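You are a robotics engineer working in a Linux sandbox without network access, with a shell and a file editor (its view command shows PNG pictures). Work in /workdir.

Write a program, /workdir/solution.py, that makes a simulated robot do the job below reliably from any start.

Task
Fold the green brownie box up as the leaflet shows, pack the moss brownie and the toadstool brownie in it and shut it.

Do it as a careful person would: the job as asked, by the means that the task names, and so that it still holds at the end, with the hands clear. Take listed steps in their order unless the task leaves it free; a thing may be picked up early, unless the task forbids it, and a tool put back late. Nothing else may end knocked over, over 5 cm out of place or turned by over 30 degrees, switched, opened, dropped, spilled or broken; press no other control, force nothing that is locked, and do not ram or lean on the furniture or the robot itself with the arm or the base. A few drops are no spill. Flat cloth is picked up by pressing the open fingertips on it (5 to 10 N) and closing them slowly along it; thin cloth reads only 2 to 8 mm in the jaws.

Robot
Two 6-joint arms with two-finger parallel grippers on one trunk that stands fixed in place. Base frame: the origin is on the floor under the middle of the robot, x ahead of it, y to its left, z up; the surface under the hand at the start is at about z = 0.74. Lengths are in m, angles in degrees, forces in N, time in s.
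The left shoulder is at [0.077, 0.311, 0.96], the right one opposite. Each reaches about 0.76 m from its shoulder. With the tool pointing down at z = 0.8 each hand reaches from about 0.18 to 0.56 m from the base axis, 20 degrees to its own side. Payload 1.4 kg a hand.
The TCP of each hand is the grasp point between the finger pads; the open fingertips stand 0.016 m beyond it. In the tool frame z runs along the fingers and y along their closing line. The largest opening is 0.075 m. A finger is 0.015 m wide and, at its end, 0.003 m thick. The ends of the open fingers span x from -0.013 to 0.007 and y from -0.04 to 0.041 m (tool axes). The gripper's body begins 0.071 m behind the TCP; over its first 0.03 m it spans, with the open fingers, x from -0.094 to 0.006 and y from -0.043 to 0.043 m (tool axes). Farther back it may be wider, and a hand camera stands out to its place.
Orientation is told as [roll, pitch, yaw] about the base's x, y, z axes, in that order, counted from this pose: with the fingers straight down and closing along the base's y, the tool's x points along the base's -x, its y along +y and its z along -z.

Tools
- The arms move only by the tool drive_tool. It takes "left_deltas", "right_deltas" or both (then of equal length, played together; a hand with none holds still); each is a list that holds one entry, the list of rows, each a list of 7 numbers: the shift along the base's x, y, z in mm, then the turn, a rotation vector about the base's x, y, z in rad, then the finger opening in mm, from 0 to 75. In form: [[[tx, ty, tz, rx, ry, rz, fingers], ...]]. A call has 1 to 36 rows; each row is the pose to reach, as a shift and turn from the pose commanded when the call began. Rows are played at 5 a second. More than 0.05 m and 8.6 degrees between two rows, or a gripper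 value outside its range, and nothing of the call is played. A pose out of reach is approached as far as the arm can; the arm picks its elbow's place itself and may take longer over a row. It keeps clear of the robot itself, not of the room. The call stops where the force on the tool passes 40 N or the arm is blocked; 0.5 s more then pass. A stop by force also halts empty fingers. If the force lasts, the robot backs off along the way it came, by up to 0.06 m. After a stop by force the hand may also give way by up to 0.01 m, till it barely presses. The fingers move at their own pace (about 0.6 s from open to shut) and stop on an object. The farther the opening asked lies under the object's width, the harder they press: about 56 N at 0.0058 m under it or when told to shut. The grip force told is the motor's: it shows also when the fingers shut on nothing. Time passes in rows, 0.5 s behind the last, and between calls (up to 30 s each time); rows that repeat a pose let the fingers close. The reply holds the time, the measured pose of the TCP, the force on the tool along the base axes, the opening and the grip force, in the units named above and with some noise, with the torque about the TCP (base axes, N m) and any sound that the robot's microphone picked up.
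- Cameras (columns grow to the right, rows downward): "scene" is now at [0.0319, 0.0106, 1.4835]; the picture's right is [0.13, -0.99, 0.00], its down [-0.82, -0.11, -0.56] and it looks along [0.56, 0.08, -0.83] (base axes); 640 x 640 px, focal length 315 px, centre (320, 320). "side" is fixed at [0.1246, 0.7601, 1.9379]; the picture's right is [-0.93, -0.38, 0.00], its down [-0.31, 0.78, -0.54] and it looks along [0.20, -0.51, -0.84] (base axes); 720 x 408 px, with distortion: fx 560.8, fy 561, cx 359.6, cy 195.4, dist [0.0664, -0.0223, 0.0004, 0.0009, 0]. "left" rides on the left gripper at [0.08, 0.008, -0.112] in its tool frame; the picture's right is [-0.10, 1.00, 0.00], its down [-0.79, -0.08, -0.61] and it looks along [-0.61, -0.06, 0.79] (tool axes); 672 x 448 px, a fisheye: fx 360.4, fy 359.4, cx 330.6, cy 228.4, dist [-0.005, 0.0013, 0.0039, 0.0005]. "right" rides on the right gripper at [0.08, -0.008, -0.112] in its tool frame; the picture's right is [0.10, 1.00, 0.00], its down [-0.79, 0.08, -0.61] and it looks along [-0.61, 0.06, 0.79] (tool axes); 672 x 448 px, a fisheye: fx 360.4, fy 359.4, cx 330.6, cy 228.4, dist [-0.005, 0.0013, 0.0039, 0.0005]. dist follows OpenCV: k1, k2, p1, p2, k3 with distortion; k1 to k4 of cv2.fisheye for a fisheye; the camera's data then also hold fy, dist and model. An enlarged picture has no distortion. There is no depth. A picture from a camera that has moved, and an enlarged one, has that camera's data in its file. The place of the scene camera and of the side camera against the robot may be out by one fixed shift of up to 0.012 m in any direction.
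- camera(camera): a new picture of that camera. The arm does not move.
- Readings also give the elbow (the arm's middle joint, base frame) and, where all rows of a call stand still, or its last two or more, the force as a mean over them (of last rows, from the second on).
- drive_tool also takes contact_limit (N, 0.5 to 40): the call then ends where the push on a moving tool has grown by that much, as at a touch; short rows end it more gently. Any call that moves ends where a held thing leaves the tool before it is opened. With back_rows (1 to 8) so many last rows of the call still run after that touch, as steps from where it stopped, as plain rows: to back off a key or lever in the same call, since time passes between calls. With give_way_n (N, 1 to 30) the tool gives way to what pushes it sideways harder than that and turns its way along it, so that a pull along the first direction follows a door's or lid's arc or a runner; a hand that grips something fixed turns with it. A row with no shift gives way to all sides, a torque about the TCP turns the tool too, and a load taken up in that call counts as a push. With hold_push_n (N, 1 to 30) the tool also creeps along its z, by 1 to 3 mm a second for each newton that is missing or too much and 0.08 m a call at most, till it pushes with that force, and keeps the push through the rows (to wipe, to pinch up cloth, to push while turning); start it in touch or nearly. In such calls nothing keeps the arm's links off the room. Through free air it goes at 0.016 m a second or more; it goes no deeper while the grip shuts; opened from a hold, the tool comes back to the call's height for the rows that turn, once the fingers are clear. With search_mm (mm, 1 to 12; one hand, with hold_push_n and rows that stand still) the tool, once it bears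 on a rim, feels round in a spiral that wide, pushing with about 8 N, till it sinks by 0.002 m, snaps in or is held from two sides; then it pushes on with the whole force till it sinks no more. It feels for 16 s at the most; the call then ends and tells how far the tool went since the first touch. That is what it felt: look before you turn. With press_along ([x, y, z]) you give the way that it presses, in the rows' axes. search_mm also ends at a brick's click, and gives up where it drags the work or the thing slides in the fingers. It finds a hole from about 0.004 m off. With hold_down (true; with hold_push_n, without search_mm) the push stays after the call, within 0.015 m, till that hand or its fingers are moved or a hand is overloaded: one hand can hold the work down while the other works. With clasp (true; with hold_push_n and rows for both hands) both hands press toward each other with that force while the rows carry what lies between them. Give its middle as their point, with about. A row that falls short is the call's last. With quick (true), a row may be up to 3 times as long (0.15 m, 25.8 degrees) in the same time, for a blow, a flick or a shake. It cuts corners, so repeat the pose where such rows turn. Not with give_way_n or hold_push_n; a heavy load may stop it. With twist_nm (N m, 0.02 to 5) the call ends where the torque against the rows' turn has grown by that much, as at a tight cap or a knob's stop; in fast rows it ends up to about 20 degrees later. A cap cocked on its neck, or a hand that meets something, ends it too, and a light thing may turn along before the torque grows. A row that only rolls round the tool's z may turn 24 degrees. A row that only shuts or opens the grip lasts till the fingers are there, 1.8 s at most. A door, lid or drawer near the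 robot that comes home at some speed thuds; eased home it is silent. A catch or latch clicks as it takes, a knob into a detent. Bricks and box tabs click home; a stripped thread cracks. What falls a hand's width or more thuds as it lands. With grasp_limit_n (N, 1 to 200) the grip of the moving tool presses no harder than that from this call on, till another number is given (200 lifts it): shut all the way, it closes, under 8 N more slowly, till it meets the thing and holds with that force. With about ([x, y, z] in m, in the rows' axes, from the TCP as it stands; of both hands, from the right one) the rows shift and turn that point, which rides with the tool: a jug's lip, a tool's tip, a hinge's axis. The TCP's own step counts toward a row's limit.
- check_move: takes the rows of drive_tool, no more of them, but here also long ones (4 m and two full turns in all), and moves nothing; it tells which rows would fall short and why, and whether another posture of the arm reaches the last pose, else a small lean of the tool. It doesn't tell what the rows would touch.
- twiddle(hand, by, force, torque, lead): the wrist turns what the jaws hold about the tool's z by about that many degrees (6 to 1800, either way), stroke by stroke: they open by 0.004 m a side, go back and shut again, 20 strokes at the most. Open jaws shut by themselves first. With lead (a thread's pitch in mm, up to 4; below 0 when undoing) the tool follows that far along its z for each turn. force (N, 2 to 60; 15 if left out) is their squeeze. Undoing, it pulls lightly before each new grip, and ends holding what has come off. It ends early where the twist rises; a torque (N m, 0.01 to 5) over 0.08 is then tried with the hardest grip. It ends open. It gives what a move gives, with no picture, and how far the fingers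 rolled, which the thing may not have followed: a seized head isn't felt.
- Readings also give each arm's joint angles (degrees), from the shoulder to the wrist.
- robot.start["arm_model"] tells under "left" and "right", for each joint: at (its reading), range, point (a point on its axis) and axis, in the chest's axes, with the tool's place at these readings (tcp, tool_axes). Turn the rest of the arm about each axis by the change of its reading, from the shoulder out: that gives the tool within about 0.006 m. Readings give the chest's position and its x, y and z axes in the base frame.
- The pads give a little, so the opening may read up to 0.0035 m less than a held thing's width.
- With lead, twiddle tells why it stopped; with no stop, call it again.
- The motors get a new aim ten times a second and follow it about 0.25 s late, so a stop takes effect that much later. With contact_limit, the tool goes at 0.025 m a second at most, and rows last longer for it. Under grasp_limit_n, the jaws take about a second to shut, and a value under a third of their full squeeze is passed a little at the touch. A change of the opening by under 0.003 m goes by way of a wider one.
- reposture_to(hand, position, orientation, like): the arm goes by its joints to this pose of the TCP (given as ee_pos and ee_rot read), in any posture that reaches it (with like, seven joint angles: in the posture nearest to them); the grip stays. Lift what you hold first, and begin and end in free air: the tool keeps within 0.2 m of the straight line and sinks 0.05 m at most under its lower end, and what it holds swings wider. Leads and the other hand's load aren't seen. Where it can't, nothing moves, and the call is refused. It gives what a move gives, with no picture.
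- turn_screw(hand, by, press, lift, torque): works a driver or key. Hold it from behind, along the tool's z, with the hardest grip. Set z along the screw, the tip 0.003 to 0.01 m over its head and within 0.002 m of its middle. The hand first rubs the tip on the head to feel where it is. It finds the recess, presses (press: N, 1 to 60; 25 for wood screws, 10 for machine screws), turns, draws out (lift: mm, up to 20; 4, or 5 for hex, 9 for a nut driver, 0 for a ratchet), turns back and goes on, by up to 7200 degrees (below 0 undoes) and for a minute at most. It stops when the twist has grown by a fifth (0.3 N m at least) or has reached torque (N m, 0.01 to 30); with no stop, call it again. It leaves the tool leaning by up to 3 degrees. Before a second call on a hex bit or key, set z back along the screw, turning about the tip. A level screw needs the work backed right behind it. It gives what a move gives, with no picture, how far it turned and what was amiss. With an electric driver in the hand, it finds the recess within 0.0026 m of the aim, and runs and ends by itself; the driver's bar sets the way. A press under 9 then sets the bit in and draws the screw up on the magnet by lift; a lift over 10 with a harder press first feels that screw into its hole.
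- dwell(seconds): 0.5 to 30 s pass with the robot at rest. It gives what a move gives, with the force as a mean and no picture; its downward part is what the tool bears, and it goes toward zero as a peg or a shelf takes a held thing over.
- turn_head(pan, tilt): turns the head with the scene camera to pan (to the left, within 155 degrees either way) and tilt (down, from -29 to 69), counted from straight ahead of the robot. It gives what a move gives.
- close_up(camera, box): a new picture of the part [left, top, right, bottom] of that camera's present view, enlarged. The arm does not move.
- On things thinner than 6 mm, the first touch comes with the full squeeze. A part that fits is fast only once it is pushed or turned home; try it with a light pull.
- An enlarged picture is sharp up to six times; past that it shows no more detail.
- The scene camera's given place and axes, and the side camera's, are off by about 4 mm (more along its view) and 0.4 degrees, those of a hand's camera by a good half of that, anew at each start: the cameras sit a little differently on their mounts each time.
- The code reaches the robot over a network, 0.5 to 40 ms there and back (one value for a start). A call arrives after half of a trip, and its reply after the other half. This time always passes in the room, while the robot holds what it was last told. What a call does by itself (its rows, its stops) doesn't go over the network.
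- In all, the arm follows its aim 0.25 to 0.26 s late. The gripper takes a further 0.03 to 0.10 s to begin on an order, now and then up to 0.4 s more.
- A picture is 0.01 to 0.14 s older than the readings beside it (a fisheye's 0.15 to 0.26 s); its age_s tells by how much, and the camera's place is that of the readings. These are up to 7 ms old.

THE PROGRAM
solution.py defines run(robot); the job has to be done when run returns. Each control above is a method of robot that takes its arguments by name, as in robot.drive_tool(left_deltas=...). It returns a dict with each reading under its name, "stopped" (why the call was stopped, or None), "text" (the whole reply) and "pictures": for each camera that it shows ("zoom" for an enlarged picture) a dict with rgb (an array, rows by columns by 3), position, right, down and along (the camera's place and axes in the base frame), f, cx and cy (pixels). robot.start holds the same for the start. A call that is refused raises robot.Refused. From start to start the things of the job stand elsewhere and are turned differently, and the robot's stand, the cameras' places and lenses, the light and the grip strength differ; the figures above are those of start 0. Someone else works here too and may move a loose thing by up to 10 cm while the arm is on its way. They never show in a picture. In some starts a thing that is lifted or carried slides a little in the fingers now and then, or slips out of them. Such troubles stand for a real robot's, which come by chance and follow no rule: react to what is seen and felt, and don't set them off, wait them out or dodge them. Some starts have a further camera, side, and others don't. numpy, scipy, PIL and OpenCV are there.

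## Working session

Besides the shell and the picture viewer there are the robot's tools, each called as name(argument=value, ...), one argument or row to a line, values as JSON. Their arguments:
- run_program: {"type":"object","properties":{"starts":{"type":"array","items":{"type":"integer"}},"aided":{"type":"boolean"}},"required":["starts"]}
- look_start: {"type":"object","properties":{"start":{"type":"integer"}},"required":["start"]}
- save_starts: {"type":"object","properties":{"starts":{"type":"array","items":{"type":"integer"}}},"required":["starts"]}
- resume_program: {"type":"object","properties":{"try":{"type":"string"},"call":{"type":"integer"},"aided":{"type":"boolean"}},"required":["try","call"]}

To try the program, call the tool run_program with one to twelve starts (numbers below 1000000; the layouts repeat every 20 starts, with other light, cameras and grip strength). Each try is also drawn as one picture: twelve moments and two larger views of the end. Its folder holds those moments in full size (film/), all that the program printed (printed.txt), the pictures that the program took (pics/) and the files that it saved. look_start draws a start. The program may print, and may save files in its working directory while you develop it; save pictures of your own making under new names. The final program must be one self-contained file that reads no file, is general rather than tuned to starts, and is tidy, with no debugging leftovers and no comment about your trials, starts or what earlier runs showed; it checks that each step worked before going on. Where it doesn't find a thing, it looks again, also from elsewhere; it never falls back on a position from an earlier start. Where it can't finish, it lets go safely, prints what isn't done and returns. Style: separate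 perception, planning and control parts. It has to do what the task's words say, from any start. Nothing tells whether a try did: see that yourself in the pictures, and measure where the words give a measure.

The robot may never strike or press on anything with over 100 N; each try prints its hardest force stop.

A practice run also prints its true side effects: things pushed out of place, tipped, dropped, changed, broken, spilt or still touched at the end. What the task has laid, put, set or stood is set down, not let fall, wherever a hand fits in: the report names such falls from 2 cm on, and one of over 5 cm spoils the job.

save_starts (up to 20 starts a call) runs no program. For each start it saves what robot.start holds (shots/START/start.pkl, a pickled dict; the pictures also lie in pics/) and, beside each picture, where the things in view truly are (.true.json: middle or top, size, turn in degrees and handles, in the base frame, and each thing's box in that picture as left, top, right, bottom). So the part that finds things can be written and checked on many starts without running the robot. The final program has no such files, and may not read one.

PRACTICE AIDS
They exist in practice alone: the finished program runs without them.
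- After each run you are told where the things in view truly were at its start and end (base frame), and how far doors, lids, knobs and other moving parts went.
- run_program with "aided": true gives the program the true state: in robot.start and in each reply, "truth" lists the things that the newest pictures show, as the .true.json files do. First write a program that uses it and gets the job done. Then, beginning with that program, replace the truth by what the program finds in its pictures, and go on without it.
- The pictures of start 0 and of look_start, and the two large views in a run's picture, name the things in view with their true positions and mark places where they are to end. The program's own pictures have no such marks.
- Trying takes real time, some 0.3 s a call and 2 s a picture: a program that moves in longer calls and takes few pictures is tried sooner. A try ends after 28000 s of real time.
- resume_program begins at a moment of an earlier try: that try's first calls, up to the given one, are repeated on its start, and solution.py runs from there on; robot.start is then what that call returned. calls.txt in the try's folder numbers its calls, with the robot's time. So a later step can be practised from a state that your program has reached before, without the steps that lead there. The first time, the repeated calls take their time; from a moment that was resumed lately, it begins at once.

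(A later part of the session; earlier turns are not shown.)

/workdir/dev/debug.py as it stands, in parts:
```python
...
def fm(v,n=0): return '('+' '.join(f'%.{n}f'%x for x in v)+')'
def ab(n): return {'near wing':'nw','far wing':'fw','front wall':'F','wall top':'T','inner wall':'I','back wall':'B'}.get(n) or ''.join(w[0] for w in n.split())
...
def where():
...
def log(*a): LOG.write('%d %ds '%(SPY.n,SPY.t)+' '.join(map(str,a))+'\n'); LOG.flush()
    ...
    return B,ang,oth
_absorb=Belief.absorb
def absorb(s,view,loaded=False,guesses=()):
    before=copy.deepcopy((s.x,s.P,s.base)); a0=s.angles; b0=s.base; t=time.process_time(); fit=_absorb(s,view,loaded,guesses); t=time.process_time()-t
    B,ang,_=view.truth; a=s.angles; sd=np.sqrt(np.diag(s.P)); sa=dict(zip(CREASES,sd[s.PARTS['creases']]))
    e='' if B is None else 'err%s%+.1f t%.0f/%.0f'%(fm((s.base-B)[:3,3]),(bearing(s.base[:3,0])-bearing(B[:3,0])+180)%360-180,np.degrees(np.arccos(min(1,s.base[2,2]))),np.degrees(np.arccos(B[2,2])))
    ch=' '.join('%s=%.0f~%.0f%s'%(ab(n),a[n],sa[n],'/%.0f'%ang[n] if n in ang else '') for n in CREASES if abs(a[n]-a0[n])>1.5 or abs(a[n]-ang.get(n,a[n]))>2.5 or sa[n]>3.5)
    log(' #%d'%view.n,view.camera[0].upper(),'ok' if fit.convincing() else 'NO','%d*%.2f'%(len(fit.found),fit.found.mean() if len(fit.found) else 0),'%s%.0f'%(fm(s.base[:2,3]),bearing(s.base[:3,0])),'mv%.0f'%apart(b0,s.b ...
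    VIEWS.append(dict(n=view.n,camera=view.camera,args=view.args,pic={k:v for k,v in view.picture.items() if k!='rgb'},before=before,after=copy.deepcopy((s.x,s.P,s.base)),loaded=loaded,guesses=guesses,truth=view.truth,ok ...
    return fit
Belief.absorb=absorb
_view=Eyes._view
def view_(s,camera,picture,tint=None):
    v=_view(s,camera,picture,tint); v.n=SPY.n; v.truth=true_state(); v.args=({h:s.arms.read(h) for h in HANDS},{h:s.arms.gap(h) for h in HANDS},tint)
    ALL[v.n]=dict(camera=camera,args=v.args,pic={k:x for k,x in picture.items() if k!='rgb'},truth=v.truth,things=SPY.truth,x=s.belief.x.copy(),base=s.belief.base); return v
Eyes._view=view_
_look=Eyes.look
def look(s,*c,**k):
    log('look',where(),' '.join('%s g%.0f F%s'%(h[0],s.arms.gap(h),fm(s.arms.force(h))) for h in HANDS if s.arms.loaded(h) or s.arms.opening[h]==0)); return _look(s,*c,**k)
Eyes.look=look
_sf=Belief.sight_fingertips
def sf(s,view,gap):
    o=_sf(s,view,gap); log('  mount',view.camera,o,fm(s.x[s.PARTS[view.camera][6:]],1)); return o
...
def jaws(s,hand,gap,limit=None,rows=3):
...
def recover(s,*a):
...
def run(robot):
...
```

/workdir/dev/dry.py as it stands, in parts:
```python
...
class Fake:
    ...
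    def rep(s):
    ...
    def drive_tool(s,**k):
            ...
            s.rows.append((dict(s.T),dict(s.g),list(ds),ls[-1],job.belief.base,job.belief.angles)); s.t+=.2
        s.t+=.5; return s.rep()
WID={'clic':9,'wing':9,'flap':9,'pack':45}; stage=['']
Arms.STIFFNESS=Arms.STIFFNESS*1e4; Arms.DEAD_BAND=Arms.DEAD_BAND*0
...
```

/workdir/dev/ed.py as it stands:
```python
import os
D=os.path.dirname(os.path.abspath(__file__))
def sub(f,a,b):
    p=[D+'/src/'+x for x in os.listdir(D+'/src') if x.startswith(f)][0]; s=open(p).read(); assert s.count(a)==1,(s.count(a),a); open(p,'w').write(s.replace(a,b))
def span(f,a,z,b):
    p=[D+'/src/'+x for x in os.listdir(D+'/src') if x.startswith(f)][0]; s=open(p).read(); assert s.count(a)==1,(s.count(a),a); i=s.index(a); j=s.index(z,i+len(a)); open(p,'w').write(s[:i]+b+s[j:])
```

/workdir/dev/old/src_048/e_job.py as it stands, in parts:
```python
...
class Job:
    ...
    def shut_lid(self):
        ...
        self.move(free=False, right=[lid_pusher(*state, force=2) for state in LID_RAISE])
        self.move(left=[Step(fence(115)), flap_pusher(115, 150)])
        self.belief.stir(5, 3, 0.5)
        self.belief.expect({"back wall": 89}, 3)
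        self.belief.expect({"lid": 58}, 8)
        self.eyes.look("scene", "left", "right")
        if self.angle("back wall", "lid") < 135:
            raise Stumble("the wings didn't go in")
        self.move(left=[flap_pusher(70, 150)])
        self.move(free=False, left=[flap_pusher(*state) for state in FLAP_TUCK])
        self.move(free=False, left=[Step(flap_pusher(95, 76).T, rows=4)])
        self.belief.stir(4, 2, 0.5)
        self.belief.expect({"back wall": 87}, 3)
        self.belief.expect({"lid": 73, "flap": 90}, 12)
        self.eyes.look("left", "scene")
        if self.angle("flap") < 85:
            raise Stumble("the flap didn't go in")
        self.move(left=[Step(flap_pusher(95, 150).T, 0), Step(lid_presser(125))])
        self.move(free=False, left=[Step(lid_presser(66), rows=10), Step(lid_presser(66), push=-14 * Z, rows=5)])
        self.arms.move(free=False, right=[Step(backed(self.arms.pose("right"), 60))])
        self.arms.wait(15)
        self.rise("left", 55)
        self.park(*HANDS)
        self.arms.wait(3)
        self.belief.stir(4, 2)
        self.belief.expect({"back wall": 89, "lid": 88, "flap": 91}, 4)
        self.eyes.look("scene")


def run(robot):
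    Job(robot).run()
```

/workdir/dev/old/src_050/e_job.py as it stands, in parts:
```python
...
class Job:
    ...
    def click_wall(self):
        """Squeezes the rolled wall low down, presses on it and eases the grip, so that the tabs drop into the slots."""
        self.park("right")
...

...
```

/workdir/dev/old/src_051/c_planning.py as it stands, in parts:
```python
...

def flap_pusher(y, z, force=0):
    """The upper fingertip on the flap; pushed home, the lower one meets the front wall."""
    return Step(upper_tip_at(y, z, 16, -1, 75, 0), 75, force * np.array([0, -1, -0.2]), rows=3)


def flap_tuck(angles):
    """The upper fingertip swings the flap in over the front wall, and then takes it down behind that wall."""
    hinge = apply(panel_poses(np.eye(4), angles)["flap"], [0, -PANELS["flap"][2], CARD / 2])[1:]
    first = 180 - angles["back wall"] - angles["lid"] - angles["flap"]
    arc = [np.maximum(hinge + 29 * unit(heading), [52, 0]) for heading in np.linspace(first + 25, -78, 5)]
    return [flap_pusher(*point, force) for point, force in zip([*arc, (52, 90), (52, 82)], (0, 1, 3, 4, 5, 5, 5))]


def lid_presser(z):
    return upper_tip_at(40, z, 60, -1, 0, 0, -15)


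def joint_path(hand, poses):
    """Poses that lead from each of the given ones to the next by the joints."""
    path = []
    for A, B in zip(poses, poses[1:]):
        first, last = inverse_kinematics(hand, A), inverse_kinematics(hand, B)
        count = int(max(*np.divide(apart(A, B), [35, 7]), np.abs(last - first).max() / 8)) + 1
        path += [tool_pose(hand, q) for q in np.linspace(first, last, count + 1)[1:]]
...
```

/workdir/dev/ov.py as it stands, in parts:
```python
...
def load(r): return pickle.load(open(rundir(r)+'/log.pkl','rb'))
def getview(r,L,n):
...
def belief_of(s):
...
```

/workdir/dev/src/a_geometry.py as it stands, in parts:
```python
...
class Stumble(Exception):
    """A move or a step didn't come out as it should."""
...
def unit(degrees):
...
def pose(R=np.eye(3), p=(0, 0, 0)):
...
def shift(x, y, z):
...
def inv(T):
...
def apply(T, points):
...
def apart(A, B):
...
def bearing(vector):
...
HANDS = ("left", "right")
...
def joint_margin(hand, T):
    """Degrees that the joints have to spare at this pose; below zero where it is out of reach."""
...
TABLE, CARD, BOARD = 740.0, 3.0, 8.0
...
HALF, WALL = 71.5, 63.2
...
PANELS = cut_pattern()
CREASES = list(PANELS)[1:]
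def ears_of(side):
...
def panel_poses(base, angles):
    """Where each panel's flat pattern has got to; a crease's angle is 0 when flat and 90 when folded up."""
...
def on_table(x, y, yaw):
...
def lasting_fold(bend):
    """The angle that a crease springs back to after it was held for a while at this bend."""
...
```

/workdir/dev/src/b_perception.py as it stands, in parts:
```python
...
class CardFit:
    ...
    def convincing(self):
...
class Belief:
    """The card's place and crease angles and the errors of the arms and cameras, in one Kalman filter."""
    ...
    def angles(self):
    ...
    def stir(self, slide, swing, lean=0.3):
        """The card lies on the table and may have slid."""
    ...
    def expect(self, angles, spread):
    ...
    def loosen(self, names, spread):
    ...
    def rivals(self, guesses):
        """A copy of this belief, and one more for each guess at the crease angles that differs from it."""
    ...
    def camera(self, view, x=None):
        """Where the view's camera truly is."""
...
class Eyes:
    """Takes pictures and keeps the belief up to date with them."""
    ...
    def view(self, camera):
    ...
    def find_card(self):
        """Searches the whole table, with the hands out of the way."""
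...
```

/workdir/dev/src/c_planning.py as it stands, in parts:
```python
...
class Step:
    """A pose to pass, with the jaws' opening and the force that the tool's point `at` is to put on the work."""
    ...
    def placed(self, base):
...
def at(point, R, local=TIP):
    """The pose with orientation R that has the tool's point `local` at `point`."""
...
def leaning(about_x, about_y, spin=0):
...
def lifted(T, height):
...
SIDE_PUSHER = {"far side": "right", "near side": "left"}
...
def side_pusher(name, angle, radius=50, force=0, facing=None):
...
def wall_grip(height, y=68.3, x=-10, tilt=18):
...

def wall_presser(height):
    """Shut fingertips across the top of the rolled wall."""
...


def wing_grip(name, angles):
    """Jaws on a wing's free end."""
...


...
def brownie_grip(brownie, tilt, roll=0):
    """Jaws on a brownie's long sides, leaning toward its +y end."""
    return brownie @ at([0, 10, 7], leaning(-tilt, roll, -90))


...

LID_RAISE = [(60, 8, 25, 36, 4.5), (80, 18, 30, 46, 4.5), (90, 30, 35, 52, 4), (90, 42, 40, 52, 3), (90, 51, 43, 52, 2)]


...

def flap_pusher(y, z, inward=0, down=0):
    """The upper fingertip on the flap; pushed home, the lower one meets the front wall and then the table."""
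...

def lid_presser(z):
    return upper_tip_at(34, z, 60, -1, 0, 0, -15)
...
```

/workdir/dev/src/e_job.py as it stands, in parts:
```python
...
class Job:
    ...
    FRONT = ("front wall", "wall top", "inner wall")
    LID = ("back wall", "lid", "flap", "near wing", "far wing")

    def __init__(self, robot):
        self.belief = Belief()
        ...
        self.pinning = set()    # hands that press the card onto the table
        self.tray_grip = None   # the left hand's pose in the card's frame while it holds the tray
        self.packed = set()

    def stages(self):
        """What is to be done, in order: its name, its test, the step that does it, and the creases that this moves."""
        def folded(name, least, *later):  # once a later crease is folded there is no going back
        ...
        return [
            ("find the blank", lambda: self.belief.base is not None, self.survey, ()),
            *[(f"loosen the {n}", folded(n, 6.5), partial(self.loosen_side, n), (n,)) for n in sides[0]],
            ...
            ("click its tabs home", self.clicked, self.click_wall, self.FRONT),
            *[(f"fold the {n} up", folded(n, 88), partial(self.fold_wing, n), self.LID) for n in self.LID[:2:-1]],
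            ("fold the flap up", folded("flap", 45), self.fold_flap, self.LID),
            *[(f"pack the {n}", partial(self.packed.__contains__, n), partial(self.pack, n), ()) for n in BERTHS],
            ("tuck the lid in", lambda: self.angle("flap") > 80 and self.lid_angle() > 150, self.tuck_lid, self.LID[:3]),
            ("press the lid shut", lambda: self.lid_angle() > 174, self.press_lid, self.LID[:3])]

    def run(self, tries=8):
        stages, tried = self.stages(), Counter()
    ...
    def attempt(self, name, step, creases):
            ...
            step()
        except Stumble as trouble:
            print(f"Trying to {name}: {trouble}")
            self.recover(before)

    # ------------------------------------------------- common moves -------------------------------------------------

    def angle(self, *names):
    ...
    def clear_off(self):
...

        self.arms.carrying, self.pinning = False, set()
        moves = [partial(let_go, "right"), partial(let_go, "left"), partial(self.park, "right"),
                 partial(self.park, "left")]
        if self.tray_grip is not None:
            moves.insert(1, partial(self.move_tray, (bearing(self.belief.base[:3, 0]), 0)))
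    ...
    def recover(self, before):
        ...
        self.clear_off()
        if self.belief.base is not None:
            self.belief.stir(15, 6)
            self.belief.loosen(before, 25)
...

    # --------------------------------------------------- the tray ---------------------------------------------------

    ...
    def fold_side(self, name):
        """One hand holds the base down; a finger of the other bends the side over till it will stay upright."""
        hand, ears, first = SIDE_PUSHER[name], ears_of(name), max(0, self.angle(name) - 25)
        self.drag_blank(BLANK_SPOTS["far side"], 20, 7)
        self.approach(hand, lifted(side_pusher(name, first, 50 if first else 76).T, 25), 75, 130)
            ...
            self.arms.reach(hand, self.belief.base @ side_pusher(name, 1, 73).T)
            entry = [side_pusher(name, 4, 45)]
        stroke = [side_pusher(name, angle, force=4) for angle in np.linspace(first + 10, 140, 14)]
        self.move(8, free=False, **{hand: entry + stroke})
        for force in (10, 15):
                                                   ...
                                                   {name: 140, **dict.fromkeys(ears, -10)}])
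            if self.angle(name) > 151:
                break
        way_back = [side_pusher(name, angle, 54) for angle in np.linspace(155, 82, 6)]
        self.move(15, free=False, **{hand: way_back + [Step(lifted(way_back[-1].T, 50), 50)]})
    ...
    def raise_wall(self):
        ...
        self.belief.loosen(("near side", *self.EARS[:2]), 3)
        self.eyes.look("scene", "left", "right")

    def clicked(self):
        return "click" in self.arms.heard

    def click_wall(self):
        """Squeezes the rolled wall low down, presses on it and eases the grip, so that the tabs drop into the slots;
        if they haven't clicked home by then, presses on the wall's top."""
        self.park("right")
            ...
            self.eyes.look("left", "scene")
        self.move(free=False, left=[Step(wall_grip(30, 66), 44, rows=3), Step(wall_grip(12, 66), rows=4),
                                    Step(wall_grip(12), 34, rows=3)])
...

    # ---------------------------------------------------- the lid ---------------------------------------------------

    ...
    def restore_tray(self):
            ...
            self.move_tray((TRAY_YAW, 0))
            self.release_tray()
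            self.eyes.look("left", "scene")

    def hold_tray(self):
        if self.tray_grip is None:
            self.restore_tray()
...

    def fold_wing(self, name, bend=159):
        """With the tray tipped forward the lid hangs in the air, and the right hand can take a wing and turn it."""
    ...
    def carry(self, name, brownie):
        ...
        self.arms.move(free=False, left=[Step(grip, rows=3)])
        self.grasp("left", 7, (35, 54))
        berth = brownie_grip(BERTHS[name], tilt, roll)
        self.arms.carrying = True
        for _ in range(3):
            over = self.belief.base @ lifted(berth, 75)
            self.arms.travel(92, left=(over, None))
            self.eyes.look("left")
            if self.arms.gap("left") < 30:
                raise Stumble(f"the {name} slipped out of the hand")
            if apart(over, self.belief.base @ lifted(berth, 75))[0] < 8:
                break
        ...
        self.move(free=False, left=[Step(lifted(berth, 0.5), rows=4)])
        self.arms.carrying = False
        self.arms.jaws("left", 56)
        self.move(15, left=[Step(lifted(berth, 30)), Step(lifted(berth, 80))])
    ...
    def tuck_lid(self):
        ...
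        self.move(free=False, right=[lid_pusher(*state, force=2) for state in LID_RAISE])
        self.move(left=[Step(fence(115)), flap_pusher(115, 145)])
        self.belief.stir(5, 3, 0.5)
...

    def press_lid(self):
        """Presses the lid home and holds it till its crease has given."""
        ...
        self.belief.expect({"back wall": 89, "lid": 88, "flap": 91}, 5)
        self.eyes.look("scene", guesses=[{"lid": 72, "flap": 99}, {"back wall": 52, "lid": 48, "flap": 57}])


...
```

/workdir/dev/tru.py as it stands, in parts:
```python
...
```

```bash
cd /workdir/dev; python3 - <<'EOF'
from ed import *
# ---- planning
sub('c_','brownie @ at([0, 10, 7], leaning(-tilt, roll, -90))','brownie @ at([0, -1, 5.5], leaning(-tilt, roll, -90))')
sub('c_','''LID_RAISE = [(60, 8, 25, 36, 4.5), (80, 18, 30, 46, 4.5), (90, 30, 35, 52, 4), (90, 42, 40, 52, 3), (90, 51, 43, 52, 2)]
''','''LID_RAISE = [(60, 8, 25, 36, 4.5), (80, 18, 30, 46, 4.5), (90, 30, 33, 52, 4), (90, 42, 36, 52, 3), (90, 53, 39, 52, 2)]
''')
span('c_','def flap_pusher(y, z, inward=0, down=0):','def lid_presser(z):','''def flap_pusher(y, z, force=0):
    """Shut fingertips on the flap. They push toward the lid's crease, so that the flap turns rather than the lid."""
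    return Step(upper_tip_at(y, z, 30, -1, 0, 0), 0, [0, *-force * unit(21)], rows=2)


def flap_swing(angles):
    """From over the flap round its crease, till it hangs over the inside of the tray."""
    hinge = apply(panel_poses(np.eye(4), angles)["flap"], [0, -PANELS["flap"][2], CARD / 2])[1:]
    lid = 180 - angles["back wall"] - angles["lid"]
    return [flap_pusher(*hinge + 34 * unit(lid - flap), force)
            for flap, force in zip(np.linspace(angles["flap"] - 27, 105, 6), (0, 0, 1, 2.5, 4, 5.5))]


FLAP_POISED, FLAP_HOME = flap_pusher(50, 93, 6), flap_pusher(53, 71, 6)


def flap_inside(angles):
    """Whether the flap's edge is down behind the front wall."""
    _, y, z = apply(panel_poses(np.eye(4), angles)["flap"], [0, *np.min(PANELS["flap"][3], axis=0)[1:], CARD / 2])
    return 30 < y < HALF - 2 and z < WALL - 2


''')
# ---- job
sub('e_','''        self.tray_grip = None   # the left hand's pose in the card's frame while it holds the tray
        self.packed = set()
''','''        self.tray_grip = None   # the left hand's pose in the card's frame while it holds the tray
        self.picked_at = None   # its pose where it took the brownie that it holds
        self.packed = set()
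        self.lost, self.shut = True, False
''')
sub('e_','("find the blank", lambda: self.belief.base is not None, self.survey, ()),','("find the card", lambda: not self.lost, self.survey, ()),')
span('e_','            ("tuck the lid in",','    def run(self','''            ("tuck the lid in", lambda: flap_inside(self.belief.angles), self.tuck_lid, self.LID[:3]),
            ("press the lid shut", lambda: self.shut, self.press_lid, self.LID[:3])]

''')
sub('e_','''        try:
            step()
        except Stumble as trouble:
            print(f"Trying to {name}: {trouble}")
            self.recover(before)
''','''        if not self.lost:
            self.eyes.doubts = [before]
        try:
            step()
        except Stumble as trouble:
            print(f"Trying to {name}: {trouble}")
            self.recover(before)
''')
sub('e_','''        self.arms.carrying, self.pinning = False, set()
        moves = [partial(let_go, "right"), partial(let_go, "left"), partial(self.park, "right"),
                 partial(self.park, "left")]
''','''        def put_back():
            self.arms.travel(self.CARRY, left=(lifted(self.picked_at, 20), None))
            self.arms.move(free=False, left=[Step(self.picked_at, rows=4)])

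        moves = [partial(let_go, "right"), partial(let_go, "left"), partial(self.park, "right"),
                 partial(self.park, "left")]
        if self.picked_at is not None and self.arms.gap("left") > 33:
            moves.insert(1, put_back)
''')
sub('e_','''                move()
        self.tray_grip = None
''','''                move()
        self.tray_grip, self.picked_at, self.arms.carrying, self.pinning = None, None, False, set()
''')
span('e_','        if self.belief.base is not None:\n            self.belief.stir(15, 6)','    # --------------------------------------------------- the tray','''        if self.lost:
            return
        sprung = {name: lasting_fold(self.angle(name)) for name in before}
        self.eyes.doubts = [before, sprung, {name: (before[name] + sprung[name]) / 2 for name in before}]
        self.belief.stir(15, 6)
        self.belief.loosen(before, 10)
        for cameras in (("scene", *HANDS), ("scene",)):
            with suppress(Stumble):
                return self.eyes.look(*cameras)
        self.lost = True

    def survey(self):
        self.park(*HANDS)
        self.arms.wait(0.5)
        for hand in HANDS:
            self.eyes.view(hand)
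        self.eyes.find_card()
        self.lost = False

''')
sub('e_','''    LID = ("back wall", "lid", "flap", "near wing", "far wing")
''','''    LID = ("back wall", "lid", "flap", "near wing", "far wing")
    CARRY = 115  # height at which a brownie clears the walls even if it hangs askew
''')
# side entry
sub('e_','''        hand, ears, first = SIDE_PUSHER[name], ears_of(name), max(0, self.angle(name) - 25)
''','''        hand, ears, first = SIDE_PUSHER[name], ears_of(name), self.angle(name) - 25 if self.angle(name) > 55 else 0
''')
sub('e_','''            entry = [side_pusher(name, 4, 45)]
        stroke = [side_pusher(name, angle, force=4) for angle in np.linspace(first + 10, 140, 14)]
''','''            entry = [side_pusher(name, 2, 48, 3, 90)] * 4  # the rim has to bear on the finger to be taken along
        stroke = [side_pusher(name, angle, 50, 4, max(angle, 70)) for angle in np.linspace(first + 10, 140, 14)]
''')
sub('e_','''            if self.angle(name) > 151:
                break
''','''            if self.angle(name) < 100:
                raise Stumble("the finger missed the side")
            if self.angle(name) > 151:
                break
''')
sub('e_','''        self.eyes.look("scene", "left", "right")

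    def clicked(self):''','''        self.eyes.look("scene", "left", "right")
        if self.angle("front wall") < 65:
            raise Stumble("the finger missed the wall")

    def clicked(self):''')
span('e_','''        self.move(free=False, left=[Step(wall_grip(30, 66), 44, rows=3)''','    # ---------------------------------------------------- the lid','''        self.move(free=False, left=[Step(wall_grip(30, 66), 44, rows=3), Step(wall_grip(10, 66), rows=4)])
        for _ in range(2):
            self.move(free=False, left=[Step(wall_grip(10), 30, rows=3)])
            self.grasp("left", 200, (3, 16))
            self.move(free=False, left=[Step(wall_grip(12), rows=4)])
            self.arms.press("left", 12)
            for limit in (20, 8, 5):
                if not self.clicked():
                    self.arms.jaws("left", 0, limit, rows=4)
            self.arms.press("left", 0, 3)
            if self.clicked():
                break
        self.belief.stir(5, 2)
        self.belief.expect({"wall top": 80, "inner wall": 98}, 10)
        if not self.clicked():  # the wall springs open, and narrow jaws would lift the tray by it
            self.move(free=False, left=[Step(wall_grip(20, 70), 75, rows=5), Step(wall_grip(78, 76), rows=4)])
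            raise Stumble("the tabs didn't click")
        self.arms.move(free=False, left=[Step(self.arms.pose("left"), 30, rows=4)])
        self.move(left=[Step(wall_grip(78), 36)])
        self.eyes.look("left", "scene")

''')
sub('e_','''        """Squeezes the rolled wall low down, presses on it and eases the grip, so that the tabs drop into the slots;
        if they haven't clicked home by then, presses on the wall's top."""''','''        """Squeezes the rolled wall low down, presses on it and eases the grip, so that the tabs drop into the slots."""''')
span('c_','def wall_presser(height):','def wing_grip','')
# packing
sub('e_','''        self.release_tray()
        self.park(*HANDS)
        self.arms.wait(0.5)
        self.eyes.look("scene")
''','''        self.release_tray()
        self.restore_tray()
        self.park(*HANDS)
        self.eyes.look("scene")
''')
sub('e_','self.grasp("left", 7, (35, 54))','self.grasp("left", 10, (33, 54))')
sub('e_','''        self.arms.carrying = True
        for _ in range(3):
            over = self.belief.base @ lifted(berth, 75)
            self.arms.travel(92, left=(over, None))
''','''        self.picked_at, self.arms.carrying = grip, True
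        for _ in range(3):
            over = self.belief.base @ lifted(berth, 90)
            self.arms.travel(self.CARRY, left=(over, None))
''')
sub('e_','if apart(over, self.belief.base @ lifted(berth, 75))[0] < 8:','if apart(over, self.belief.base @ lifted(berth, 90))[0] < 8:')
sub('e_','''        self.arms.carrying = False
        self.arms.jaws("left", 56)''','''        self.picked_at, self.arms.carrying = None, False
        self.arms.jaws("left", 56)''')
# tuck
span('e_','''        self.move(left=[Step(fence(115)), flap_pusher(115, 145)])''','    def press_lid(self):','''        self.move(left=[Step(fence(115)), flap_pusher(115, 150)])
        self.belief.stir(5, 3, 0.5)
        self.belief.expect({"back wall": 89}, 3)
        self.belief.expect({"lid": 55}, 8)
        self.eyes.look("scene", "left", "right")
        if self.lid_angle() < 132:
            raise Stumble("the wings didn't go in")
        self.tuck_flap()
        self.move(free=False, right=[lid_pusher(90, 64, 46, 52, 2, force=2)])
        self.move(free=False, left=[flap_pusher(95, 90)])
        self.belief.stir(4, 2, 0.5)
        self.belief.expect({"back wall": 88}, 3)
        self.belief.expect({"lid": 75, "flap": 97}, 8)
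        self.eyes.look("scene", "left", guesses=[{"lid": 75, "flap": 58}])
        if not flap_inside(self.belief.angles):
            raise Stumble("the flap didn't go in")
        self.move(left=[flap_pusher(95, 150), Step(lid_presser(135))])

    def tuck_flap(self):
        """Swings the flap in over the front wall, sees that it is far enough in, and takes it down behind the wall."""
        def short_of(step):
            return (step.T - inv(self.belief.base) @ self.arms.pose("left"))[:3, 3] * [0, 1, 1]

        above, *swing, swung = flap_swing(self.belief.angles)
        self.move(left=[above])
        self.move(12, free=False, left=swing)
        lead = np.zeros(3)  # the arm and the tray both give way
        for step, lid in ((swung, self.angle("lid")), (FLAP_POISED, 63)):
            for _ in range(4):
                self.move(8, free=False, left=[step.placed(shift(*lead))])
                lead += 0.7 * short_of(step)
                self.belief.stir(3, 1.5, 0.5)
                self.belief.expect({"back wall": 89}, 2)
                self.belief.expect({"lid": lid, "flap": 106}, 8)
                self.eyes.look("scene", "left", guesses=[{"flap": 58}])
                if self.angle("flap") < 75:
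                    raise Stumble("the finger slipped off the flap")
                if short_of(step)[1] > -3.5:
                    break
        for _ in range(3):
            self.move(8, free=False, left=[FLAP_HOME.placed(shift(*lead))])
            if short_of(FLAP_HOME)[2] > -5:
                break
            lead += 0.7 * short_of(FLAP_HOME)

''')
sub('e_','''        self.eyes.look("scene", guesses=[{"lid": 72, "flap": 99}, {"back wall": 52, "lid": 48, "flap": 57}])
''','''        self.eyes.look("scene", guesses=[{"lid": 72, "flap": 99}, {"back wall": 52, "lid": 48, "flap": 60}])
        self.shut = self.lid_angle() > 174 and flap_inside(self.belief.angles)
''')
EOF
python3 - <<'EOF'
import re
p='/workdir/dev/debug.py'; s=open(p).read()
i=s.index('_absorb=Belief.absorb'); j=s.index('_view=Eyes._view')
s=s[:i]+'''_absorb=Belief.absorb
TRIALS=[]
def absorb(s,view,loaded):
    before=copy.deepcopy((s.x,s.P,s.base)); a0=s.angles; b0=s.base; t=time.process_time(); fit=_absorb(s,view,loaded); t=time.process_time()-t
    B,ang,_=view.truth; a=s.angles; sd=np.sqrt(np.diag(s.P)); sa=dict(zip(CREASES,sd[s.PARTS['creases']]))
    e='' if B is None else 'err%s%+.1f t%.0f/%.0f'%(fm((s.base-B)[:3,3]),(bearing(s.base[:3,0])-bearing(B[:3,0])+180)%360-180,np.degrees(np.arccos(min(1,s.base[2,2]))),np.degrees(np.arccos(B[2,2])))
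    ch=' '.join('%s=%.0f~%.0f%s'%(ab(n),a[n],sa[n],'/%.0f'%ang[n] if n in ang else '') for n in CREASES if (abs(a[n]-a0[n])>1.5 or abs(a[n]-ang.get(n,a[n]))>2.5 or sa[n]>3.5) and not (n in('wall top','inner wall') and a['wall top']+a['inner wall']>174))
    line=(' #%d'%view.n,view.camera[0].upper(),'ok' if fit.convincing() else 'NO','%d*%.2f'%(len(fit.found),fit.found.mean() if len(fit.found) else 0),'%s%.0f'%(fm(s.base[:2,3]),bearing(s.base[:3,0])),'mv%.0f'%apart(b0,s.base)[0],e,ch)
    TRIALS.append((s,fit,line,dict(n=view.n,camera=view.camera,args=view.args,pic={k:v for k,v in view.picture.items() if k!='rgb'},before=before,after=copy.deepcopy((s.x,s.P,s.base)),loaded=loaded,truth=view.truth,ok=fit.convincing(),where=where(),cpu=t)))
    return fit
Belief.absorb=absorb
_likeliest=Eyes._likeliest
def likeliest(s,rivals,views):
    TRIALS.clear(); w,fits=_likeliest(s,rivals,views); sc={}
    for b,fit,line,rec in TRIALS:
        sc[id(b)]=sc.get(id(b),0)+(fit.score if len(fit.found) else 0)
        if b is w: log(*line); VIEWS.append(rec)
    if len(sc)>1: log('  rivals',' '.join(('[%.0f]' if k==id(w) else '%.0f')%v for k,v in sc.items()),'' if next(iter(sc))==id(w) else 'OTHER')
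    return w,fits
Eyes._likeliest=likeliest
'''+s[j:]
open(p,'w').write(s)
EOF
python3 dry.py 0 pack,tuck,press 2>&1 | tail -5
```

```text
    if not done(): step(); job.arms.heard+='click'*('click' in name)
                   ~~~~^^
  File "/workdir/dev/src/e_job.py", line 342, in click_wall
    raise Stumble("the tabs didn't click")
v2.Stumble: the tabs didn't click
```

```bash
cd /workdir/dev; python3 - <<'EOF'
from ed import *
sub('e_','''            *[(f"fold the {n} up", folded(n, 88), partial(self.fold_wing, n), self.LID) for n in self.LID[:2:-1]],
''','''            *[(f"fold the {n} up", partial(self.wing_is_up, n), partial(self.fold_wing, n), self.LID)
              for n in ("far wing", "near wing")],
''')
sub('e_','''    def fold_wing(self, name, bend=159):''','''    def wing_is_up(self, name):
        return self.angle(name) >= 88 or flap_inside(self.belief.angles)

    def fold_wing(self, name, bend=159):''')
p='/workdir/dev/dry.py'; s=open(p).read()
s=s.replace("        s.t+=.5; return s.rep()\n","        s.t+=.5; return {**s.rep(),'heard':'click'*(k.get('grasp_limit_n')==8)}\n").replace("; job.arms.heard+='click'*('click' in name)","")
open(p,'w').write(s)
EOF
(python3 dry.py 0 far,click,pack,tuck,press 2>&1 | tail -12) & (python3 dry.py 3 pack,tuck > /tmp/d3.txt 2>&1 ) & (python3 dry.py 12 pack,tuck > /tmp/d12.txt 2>&1) ; wait; cat /tmp/d3.txt /tmp/d12.txt; nproc
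cat > /tmp/t.py <<'EOF'
import sys; sys.path.insert(0,'/workdir/dev')
from v2 import *
for dx,dy,yaw in ((0,0,-3),(25,0,5),(-25,0,5),(25,0,-11),(-25,0,-11),(0,-28,5),(0,28,5),(0,-28,-11),(0,28,-11)):
    B=on_table(400+dx,-110+dy,yaw)
    print(dx,dy,yaw,[round(joint_margin('left',B@s.T)) for s in (flap_pusher(115,150),flap_pusher(66,160),FLAP_POISED,FLAP_HOME,Step(fence(74)),Step(lid_presser(135)))],[round(joint_margin('right',B@lid_pusher(*s).T)) for s in [(42,0,20,30,22)]+LID_RAISE])
EOF
python3 /tmp/t.py
```

```text
loosen the far side          t  90 done=True joint 7@173 hands 469@173 body 26@173 card 12@189 table 99@173
fold the far side up         t 136 done=True joint 15@199 hands 28@211 body 45@227 card 99@199 table 99@199
fold the far front ear in    t 246 done=True joint 4@249 hands 46@249 body 76@245 card 99@245 table 99@245
fold the far back ear in     t 273 done=True joint 22@245 hands 124@245 body 113@252 card 99@245 table 99@245
click its tabs home          t 362 done=True joint 22@322 hands 67@322 body 70@327 card -1@329 table 99@322
fold the far wing up         t 416 done=True joint 10@442 hands 75@442 body 70@424 card -1@424 table 99@424
pack the moss brownie        t 517 done=True joint 15@481 hands 191@474 body 70@474 card -1@480 table 99@474
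pack the toadstool brownie   t 545 done=True joint 6@480 hands 242@481 body 75@481 card -1@480 table 99@476
tuck the lid in              t 579 done=True joint 14@536 hands 81@554 body 76@532 card -1@537 table 99@532
press the lid shut           t 611 done=True joint 22@593 hands 66@587 body 75@593 card -1@587 table 99@587
pack the moss brownie        t 517 done=True joint 15@481 hands 191@474 body 64@480 card -1@480 table 99@474
pack the toadstool brownie   t 545 done=True joint 10@480 hands 215@480 body 75@481 card 2@480 table 99@476
tuck the lid in              t 579 done=True joint 14@536 hands 81@554 body 76@532 card -1@537 table 99@532
pack the moss brownie        t 519 done=True joint 8@481 hands 191@474 body 70@474 card -1@480 table 99@474
pack the toadstool brownie   t 545 done=True joint 10@480 hands 214@481 body 29@480 card 2@480 table 99@476
tuck the lid in              t 580 done=True joint 14@536 hands 81@554 body 76@532 card -1@537 table 99@532
2
0 0 -3 [38, 43, 44, 44, 38, 61] [20, 23, 28, 32, 35, 38]
25 0 5 [44, 49, 50, 50, 44, 61] [9, 24, 28, 31, 34, 37]
-25 0 5 [43, 49, 49, 48, 33, 63] [16, 24, 28, 30, 34, 37]
25 0 -11 [32, 36, 37, 37, 31, 52] [18, 23, 30, 34, 38, 41]
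-25 0 -11 [34, 37, 39, 39, 32, 59] [19, 23, 29, 34, 37, 40]
0 -28 5 [48, 53, 54, 54, 39, 62] [3, 21, 28, 30, 33, 36]
0 28 5 [42, 47, 49, 49, 39, 66] [21, 23, 28, 31, 34, 38]
0 -28 -11 [35, 39, 40, 40, 34, 54] [20, 23, 28, 32, 36, 39]
0 28 -11 [31, 35, 36, 36, 29, 57] [18, 24, 31, 36, 40, 43]
```

```bash
cd /workdir/dev; ls -ld --time-style=+%H:%M ../runs/051_start1 ../runs/052_start{0,7,16} ../solution.py; cat > t14.py <<'EOF'
# t14.py RUN n1,n2 'guesses': replay a look with rivals
from tru import *
r=sys.argv[1]; L=load(r); ns=list(map(int,sys.argv[2].split(','))); G=eval(sys.argv[3]) if len(sys.argv)>3 else []
w=[w for w in L['views'] if w['n']==ns[0]][0]; b=belief_of(w['before']); views=[getview(r,L,n) for n in ns]
for t in b.rivals(G):
    fits=[t.absorb(v,False) for v in views]
    print(r,' '.join('%d*%.2f %.0f'%(len(f.found),f.found.mean() if len(f.found) else 0,f.score) for f in fits),'|',' '.join('%s=%.0f'%(ab(k),a) for k,a in t.angles.items() if any(k in g for g in G)))
EOF
G="[{'far side':14,'far front ear':0,'far back ear':0}]"; python3 t14.py 052_start3 122,123 "$G"; python3 t14.py 052_start3 127,128 "$G"; python3 t14.py 052_start9 97,98 "$G";  python3 t14.py 052_start7 11,12; python3 t14.py 052_start1 501,502 "[{'lid':75,'flap':58},{'back wall':38,'lid':0,'flap':56}]"; python3 t14.py 052_start16 470,471 "[{'lid':75,'flap':58},{'back wall':38,'lid':0,'flap':56}]"; python3 t14.py 052_start16 493 "[{'lid':72,'flap':99},{'back wall':52,'lid':48,'flap':60}]"
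```

```text
drwxr-xr-x 4 agent agent  4096 19:19 ../runs/051_start1
drwxr-xr-x 4 agent agent  4096 20:07 ../runs/052_start0
drwxr-xr-x 4 agent agent  4096 20:11 ../runs/052_start16
drwxr-xr-x 4 agent agent  4096 19:41 ../runs/052_start7
-rw-r--r-- 1 agent agent 90321 19:36 ../solution.py
052_start3 149*0.49 -7 136*0.62 1 | fs=154 ffe=-45 fbe=-45
052_start3 137*0.90 11 137*0.85 10 | fs=13 ffe=0 fbe=-2
052_start3 168*0.61 0 210*0.75 10 | fs=85 ffe=-21 fbe=-19
052_start3 165*0.89 14 226*0.81 15 | fs=14 ffe=-0 fbe=0
052_start9 137*0.44 -8 112*0.78 6 | fs=152 ffe=-45 fbe=-45
052_start9 121*0.82 7 115*0.89 10 | fs=12 ffe=-0 fbe=-4
052_start7 0*0.00 -inf 121*0.79 8 | 
052_start1 308*0.82 13 115*0.85 8 | B=91 l=74 f=53
052_start1 307*0.83 17 113*0.86 8 | B=91 l=74 f=53
052_start1 253*0.54 -8 112*0.49 -7 | B=38 l=0 f=56
052_start16 313*0.81 20 98*0.85 6 | B=88 l=78 f=97
052_start16 322*0.80 16 134*0.60 -2 | B=87 l=78 f=78
052_start16 282*0.65 3 114*0.53 -3 | B=38 l=0 f=56
052_start16 355*0.94 37 | B=89 l=91 f=91
052_start16 330*0.95 33 | B=89 l=91 f=94
052_start16 409*0.48 -17 | B=52 l=48 f=60
```

```bash
cd /workdir; python3 dev/mk.py cap=1050 maxt=8
```

```text
(no output)
```

run_program(
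  starts=[102,105,110,111,114,115,117,118,119,107,103,109],
  aided=true,
)

```text
start 102: the program ran to its end; ended at 805 s after 544 calls; force stops 0; side effects: none; picture: runs/053_start102/film.png
truly, at the start (base frame, m): green brownie box middle [0.368, -0.106, 0.741], turned -179.0 degrees; moss brownie middle [0.259, 0.208, 0.758], turned -93.0 degrees; green brownie box inside top [0.368, -0.108, 0.743], turned -179.0 degrees; toadstool brownie middle [0.379, 0.202, 0.758], turned -93.0 degrees; marble brownie board middle [0.319, 0.205, 0.744], turned -93.0 degrees; forked fir half middle [0.408, 0.358, 0.788], turned -90.0 degrees; cottage fence middle [0.358, 0.375, 0.771], turned -90.0 degrees; green brownie box right side middle [0.265, -0.109, 0.741], turned to -0.0 degrees (shut 90.0, open 0.0); green brownie box right front ear middle [0.263, -0.011, 0.741], turned to -0.0 degrees (shut 90.0, open 0.0); pointed fir half middle [0.458, 0.358, 0.792], turned -90.0 degrees; green brownie box inner wall middle [0.365, 0.066, 0.741], turned to -0.0 degrees (shut 90.0, open 0.0); green brownie box front wall middle [0.366, -0.003, 0.741], turned to -0.0 degrees (shut 90.0, open 0.0); green brownie box right back ear middle [0.267, -0.206, 0.741], turned to 0.0 degrees (shut 90.0, open 0.0); green brownie box wall top middle [0.366, 0.032, 0.741], turned to -0.0 degrees (shut 90.0, open 0.0); wafer ridge roll middle [0.248, 0.42, 0.76], turned 0.0 degrees; fir drying rack middle [0.408, 0.41, 0.749], turned -90.0 degrees
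truly, at the end (base frame, m): green brownie box middle [0.4, -0.11, 0.741], turned 176.0 degrees; moss brownie middle [0.259, 0.208, 0.758], turned -93.0 degrees; green brownie box inside top [0.4, -0.112, 0.743], turned 176.0 degrees; toadstool brownie middle [0.379, 0.202, 0.758], turned -93.0 degrees; wafer ridge roll middle [0.248, 0.42, 0.76], turned 0.0 degrees; green brownie box lid flap middle [0.384, -0.335, 0.888], turned to 55.3 degrees (shut 90.0, open 0.0); cottage door middle [0.358, 0.472, 0.775], turned -90.0 degrees; marble wafer board middle [0.248, 0.42, 0.748], turned -90.0 degrees; cottage fence middle [0.358, 0.375, 0.771], turned -90.0 degrees; forked fir half middle [0.408, 0.462, 0.788], turned -90.0 degrees; forked fir half middle [0.408, 0.358, 0.788], turned -90.0 degrees; green brownie box right lid wing middle [0.323, -0.268, 0.842], turned to 93.1 degrees (shut 90.0, open 0.0); fir drying rack middle [0.408, 0.41, 0.749], turned -90.0 degrees; green brownie box lid middle [0.387, -0.284, 0.821], turned to 0.2 degrees (shut 90.0, open 0.0); pointed fir half middle [0.458, 0.462, 0.792], turned -90.0 degrees; pointed fir half middle [0.458, 0.358, 0.792], turned -90.0 degrees
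truly, parts that move: green brownie box right side turns from 90 (shut) to 0 (open) degrees: -0 at the start, -0 to 160.8 on the way, 89.9 at the end; green brownie box right front ear turns from 90 (shut) to 0 (open) degrees: -0 at the start, -76.9 to 150.5 on the way, 89.6 at the end; green brownie box inner wall turns from 90 (shut) to 0 (open) degrees: -0 at the start, -0 to 107.8 on the way, 98.2 at the end; green brownie box front wall turns from 90 (shut) to 0 (open) degrees: -0 at the start, -8.1 to 90.4 on the way, 89.6 at the end; green brownie box right back ear turns from 90 (shut) to 0 (open) degrees: 0 at the start, -76.9 to 152.9 on the way, 89.6 at the end; green brownie box wall top turns from 90 (shut) to 0 (open) degrees: -0 at the start, -0.3 to 97.2 on the way, 81 at the end; green brownie box lid flap turns from 90 (shut) to 0 (open) degrees: -0 at the start, -17.2 to 96.4 on the way, 55.3 at the end; green brownie box right lid wing turns from 90 (shut) to 0 (open) degrees: 0 at the start, -0.2 to 158.6 on the way, 93.1 at the end
Trying to pack the moss brownie: the moss brownie isn't under the hand
Trying to pack the moss brownie: left hand out of reach, approached as far as the arm can: row 1 (row 1: the arm would meet the robot's body; short by 0.009 m and 0.0 degrees)
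Trying to pack the moss brownie: left hand out of reach, approached as far as the arm can: row 1 (row 1: the arm would meet the robot's body; short by 0.007 m and 0.0 degrees)
Trying to pack the moss brownie: left hand out of reach, approached as far as the arm can: row 1 (row 1: the arm would meet the robot's body; short by 0.006 m and 0.0 degrees)
Trying to pack the moss brownie: left hand out of reach, approached as far as the arm can: row 1 (row 1: the arm would meet the robot's body; short by 0.01 m and 0.0 degrees)
Trying to pack the moss brownie: left hand out of reach, approached as far as the arm can: row 1 (row 1: the arm would meet the robot's body; short by 0.008 m and 3.0 degrees)
Trying to pack the moss brownie: left hand out of reach, approached as far as the arm can: row 1 (row 1: the arm would meet the robot's body; short by 0.007 m and 0.0 degrees)
Trying to pack the moss brownie: left hand out of reach, approached as far as the arm can: row 1 (row 1: the arm would meet the robot's body; short by 0.004 m and 1.0 degrees)
Not done: pack the moss brownie; pack the toadstool brownie; tuck the lid in; press the lid shut.

start 105: the program ran to its end; ended at 1122 s after 704 calls; force stops 0; side effects: bake moss broken; picture: runs/053_start105/film.png
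truly, at the start (base frame, m): green brownie box middle [0.331, -0.052, 0.741], turned -175.0 degrees; moss brownie middle [0.467, 0.325, 0.758], turned 103.0 degrees; green brownie box inside top [0.331, -0.054, 0.743], turned -175.0 degrees; toadstool brownie middle [0.35, 0.298, 0.758], turned 103.0 degrees; green brownie box right side middle [0.229, -0.062, 0.741], turned to -0.0 degrees (shut 90.0, open 0.0); green brownie box right front ear middle [0.22, 0.036, 0.741], turned to -0.0 degrees (shut 90.0, open 0.0); green brownie box front wall middle [0.322, 0.051, 0.741], turned to -0.0 degrees (shut 90.0, open 0.0); green brownie box right back ear middle [0.238, -0.159, 0.741], turned to 0.0 degrees (shut 90.0, open 0.0); green brownie box back wall middle [0.341, -0.155, 0.741], turned to -0.0 degrees (shut 90.0, open 0.0); wafer ridge roll middle [0.298, 0.52, 0.76], turned 0.0 degrees; green brownie box wall top middle [0.318, 0.086, 0.741], turned to -0.0 degrees (shut 90.0, open 0.0); marble wafer board middle [0.298, 0.52, 0.748], turned -90.0 degrees; green brownie box left side middle [0.434, -0.042, 0.741], turned to -0.0 degrees (shut 90.0, open 0.0); green brownie box inner wall middle [0.315, 0.12, 0.741], turned to -0.0 degrees (shut 90.0, open 0.0); green brownie box left front ear middle [0.425, 0.055, 0.741], turned to -0.0 degrees (shut 90.0, open 0.0); green brownie box left back ear middle [0.443, -0.14, 0.741], turned to 0.0 degrees (shut 90.0, open 0.0)
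truly, at the end (base frame, m): green brownie box middle [0.397, -0.116, 0.741], turned 179.0 degrees; moss brownie middle [0.364, -0.124, 0.753], turned -1.0 degrees; green brownie box inside top [0.397, -0.118, 0.743], turned 179.0 degrees; toadstool brownie middle [0.423, -0.127, 0.753], turned -1.0 degrees; wafer ridge roll middle [0.298, 0.52, 0.76], turned 0.0 degrees; marble wafer board middle [0.298, 0.52, 0.748], turned -90.0 degrees; cottage fence middle [0.408, 0.475, 0.771], turned -90.0 degrees; forked fir half middle [0.458, 0.458, 0.788], turned -90.0 degrees; cottage door middle [0.408, 0.572, 0.775], turned -90.0 degrees; marble brownie board middle [0.408, 0.311, 0.744], turned 103.0 degrees; green brownie box right lid wing middle [0.329, -0.206, 0.859], turned to 93.1 degrees (shut 90.0, open 0.0); green brownie box lid middle [0.394, -0.231, 0.855], turned to 40.9 degrees (shut 90.0, open 0.0); green brownie box lid flap middle [0.395, -0.207, 0.931], turned to 69.7 degrees (shut 90.0, open 0.0); fir drying rack middle [0.458, 0.51, 0.749], turned -90.0 degrees; forked fir half middle [0.458, 0.562, 0.788], turned -90.0 degrees; pointed fir half middle [0.508, 0.458, 0.792], turned -90.0 degrees
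truly, parts that move: green brownie box right side turns from 90 (shut) to 0 (open) degrees: -0 at the start, -0 to 161 on the way, 90.8 at the end; green brownie box right front ear turns from 90 (shut) to 0 (open) degrees: -0 at the start, -77.6 to 150.9 on the way, 89.6 at the end; green brownie box front wall turns from 90 (shut) to 0 (open) degrees: -0 at the start, -8.1 to 90.4 on the way, 89.6 at the end; green brownie box right back ear turns from 90 (shut) to 0 (open) degrees: 0 at the start, -77.6 to 152.9 on the way, 89.6 at the end; green brownie box back wall turns from 90 (shut) to 0 (open) degrees: -0 at the start, -2 to 90.4 on the way, 48 at the end; green brownie box wall top turns from 90 (shut) to 0 (open) degrees: -0 at the start, -0.3 to 97.4 on the way, 81.8 at the end; green brownie box left side turns from 90 (shut) to 0 (open) degrees: -0 at the start, -0 to 160 on the way, 89.7 at the end; green brownie box inner wall turns from 90 (shut) to 0 (open) degrees: -0 at the start, -0 to 108.8 on the way, 97.5 at the end
Trying to tuck the lid in: the flap didn't go in
Trying to tuck the lid in: the flap didn't go in
Trying to tuck the lid in: the flap didn't go in
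Trying to tuck the lid in: the flap didn't go in
Trying to tuck the lid in: the flap didn't go in
Trying to tuck the lid in: the flap didn't go in
Trying to tuck the lid in: the flap didn't go in
Trying to tuck the lid in: the flap didn't go in
Not done: tuck the lid in; press the lid shut.

start 110: the program ran to its end; ended at 778 s after 450 calls; force stops 0; side effects: none; picture: runs/053_start110/film.png
truly, at the start (base frame, m): green brownie box middle [0.301, -0.074, 0.741], turned -179.0 degrees; moss brownie middle [0.508, 0.193, 0.758], turned 91.0 degrees; green brownie box inside top [0.301, -0.075, 0.743], turned -179.0 degrees; toadstool brownie middle [0.388, 0.19, 0.758], turned 91.0 degrees; wafer ridge roll middle [0.298, 0.47, 0.76], turned 0.0 degrees; cottage door middle [0.408, 0.522, 0.775], turned -90.0 degrees; green brownie box right side middle [0.198, -0.075, 0.741], turned to -0.0 degrees (shut 90.0, open 0.0); marble wafer board middle [0.298, 0.47, 0.748], turned -90.0 degrees; green brownie box front wall middle [0.299, 0.03, 0.741], turned to -0.0 degrees (shut 90.0, open 0.0); green brownie box right front ear middle [0.196, 0.023, 0.741], turned to -0.0 degrees (shut 90.0, open 0.0); green brownie box back wall middle [0.302, -0.177, 0.741], turned to -0.0 degrees (shut 90.0, open 0.0); forked fir half middle [0.458, 0.512, 0.788], turned -90.0 degrees; green brownie box right back ear middle [0.199, -0.173, 0.741], turned to 0.0 degrees (shut 90.0, open 0.0); green brownie box wall top middle [0.299, 0.064, 0.741], turned to -0.0 degrees (shut 90.0, open 0.0); green brownie box left side middle [0.404, -0.072, 0.741], turned to -0.0 degrees (shut 90.0, open 0.0); cottage fence middle [0.408, 0.425, 0.771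], turned -90.0 degrees
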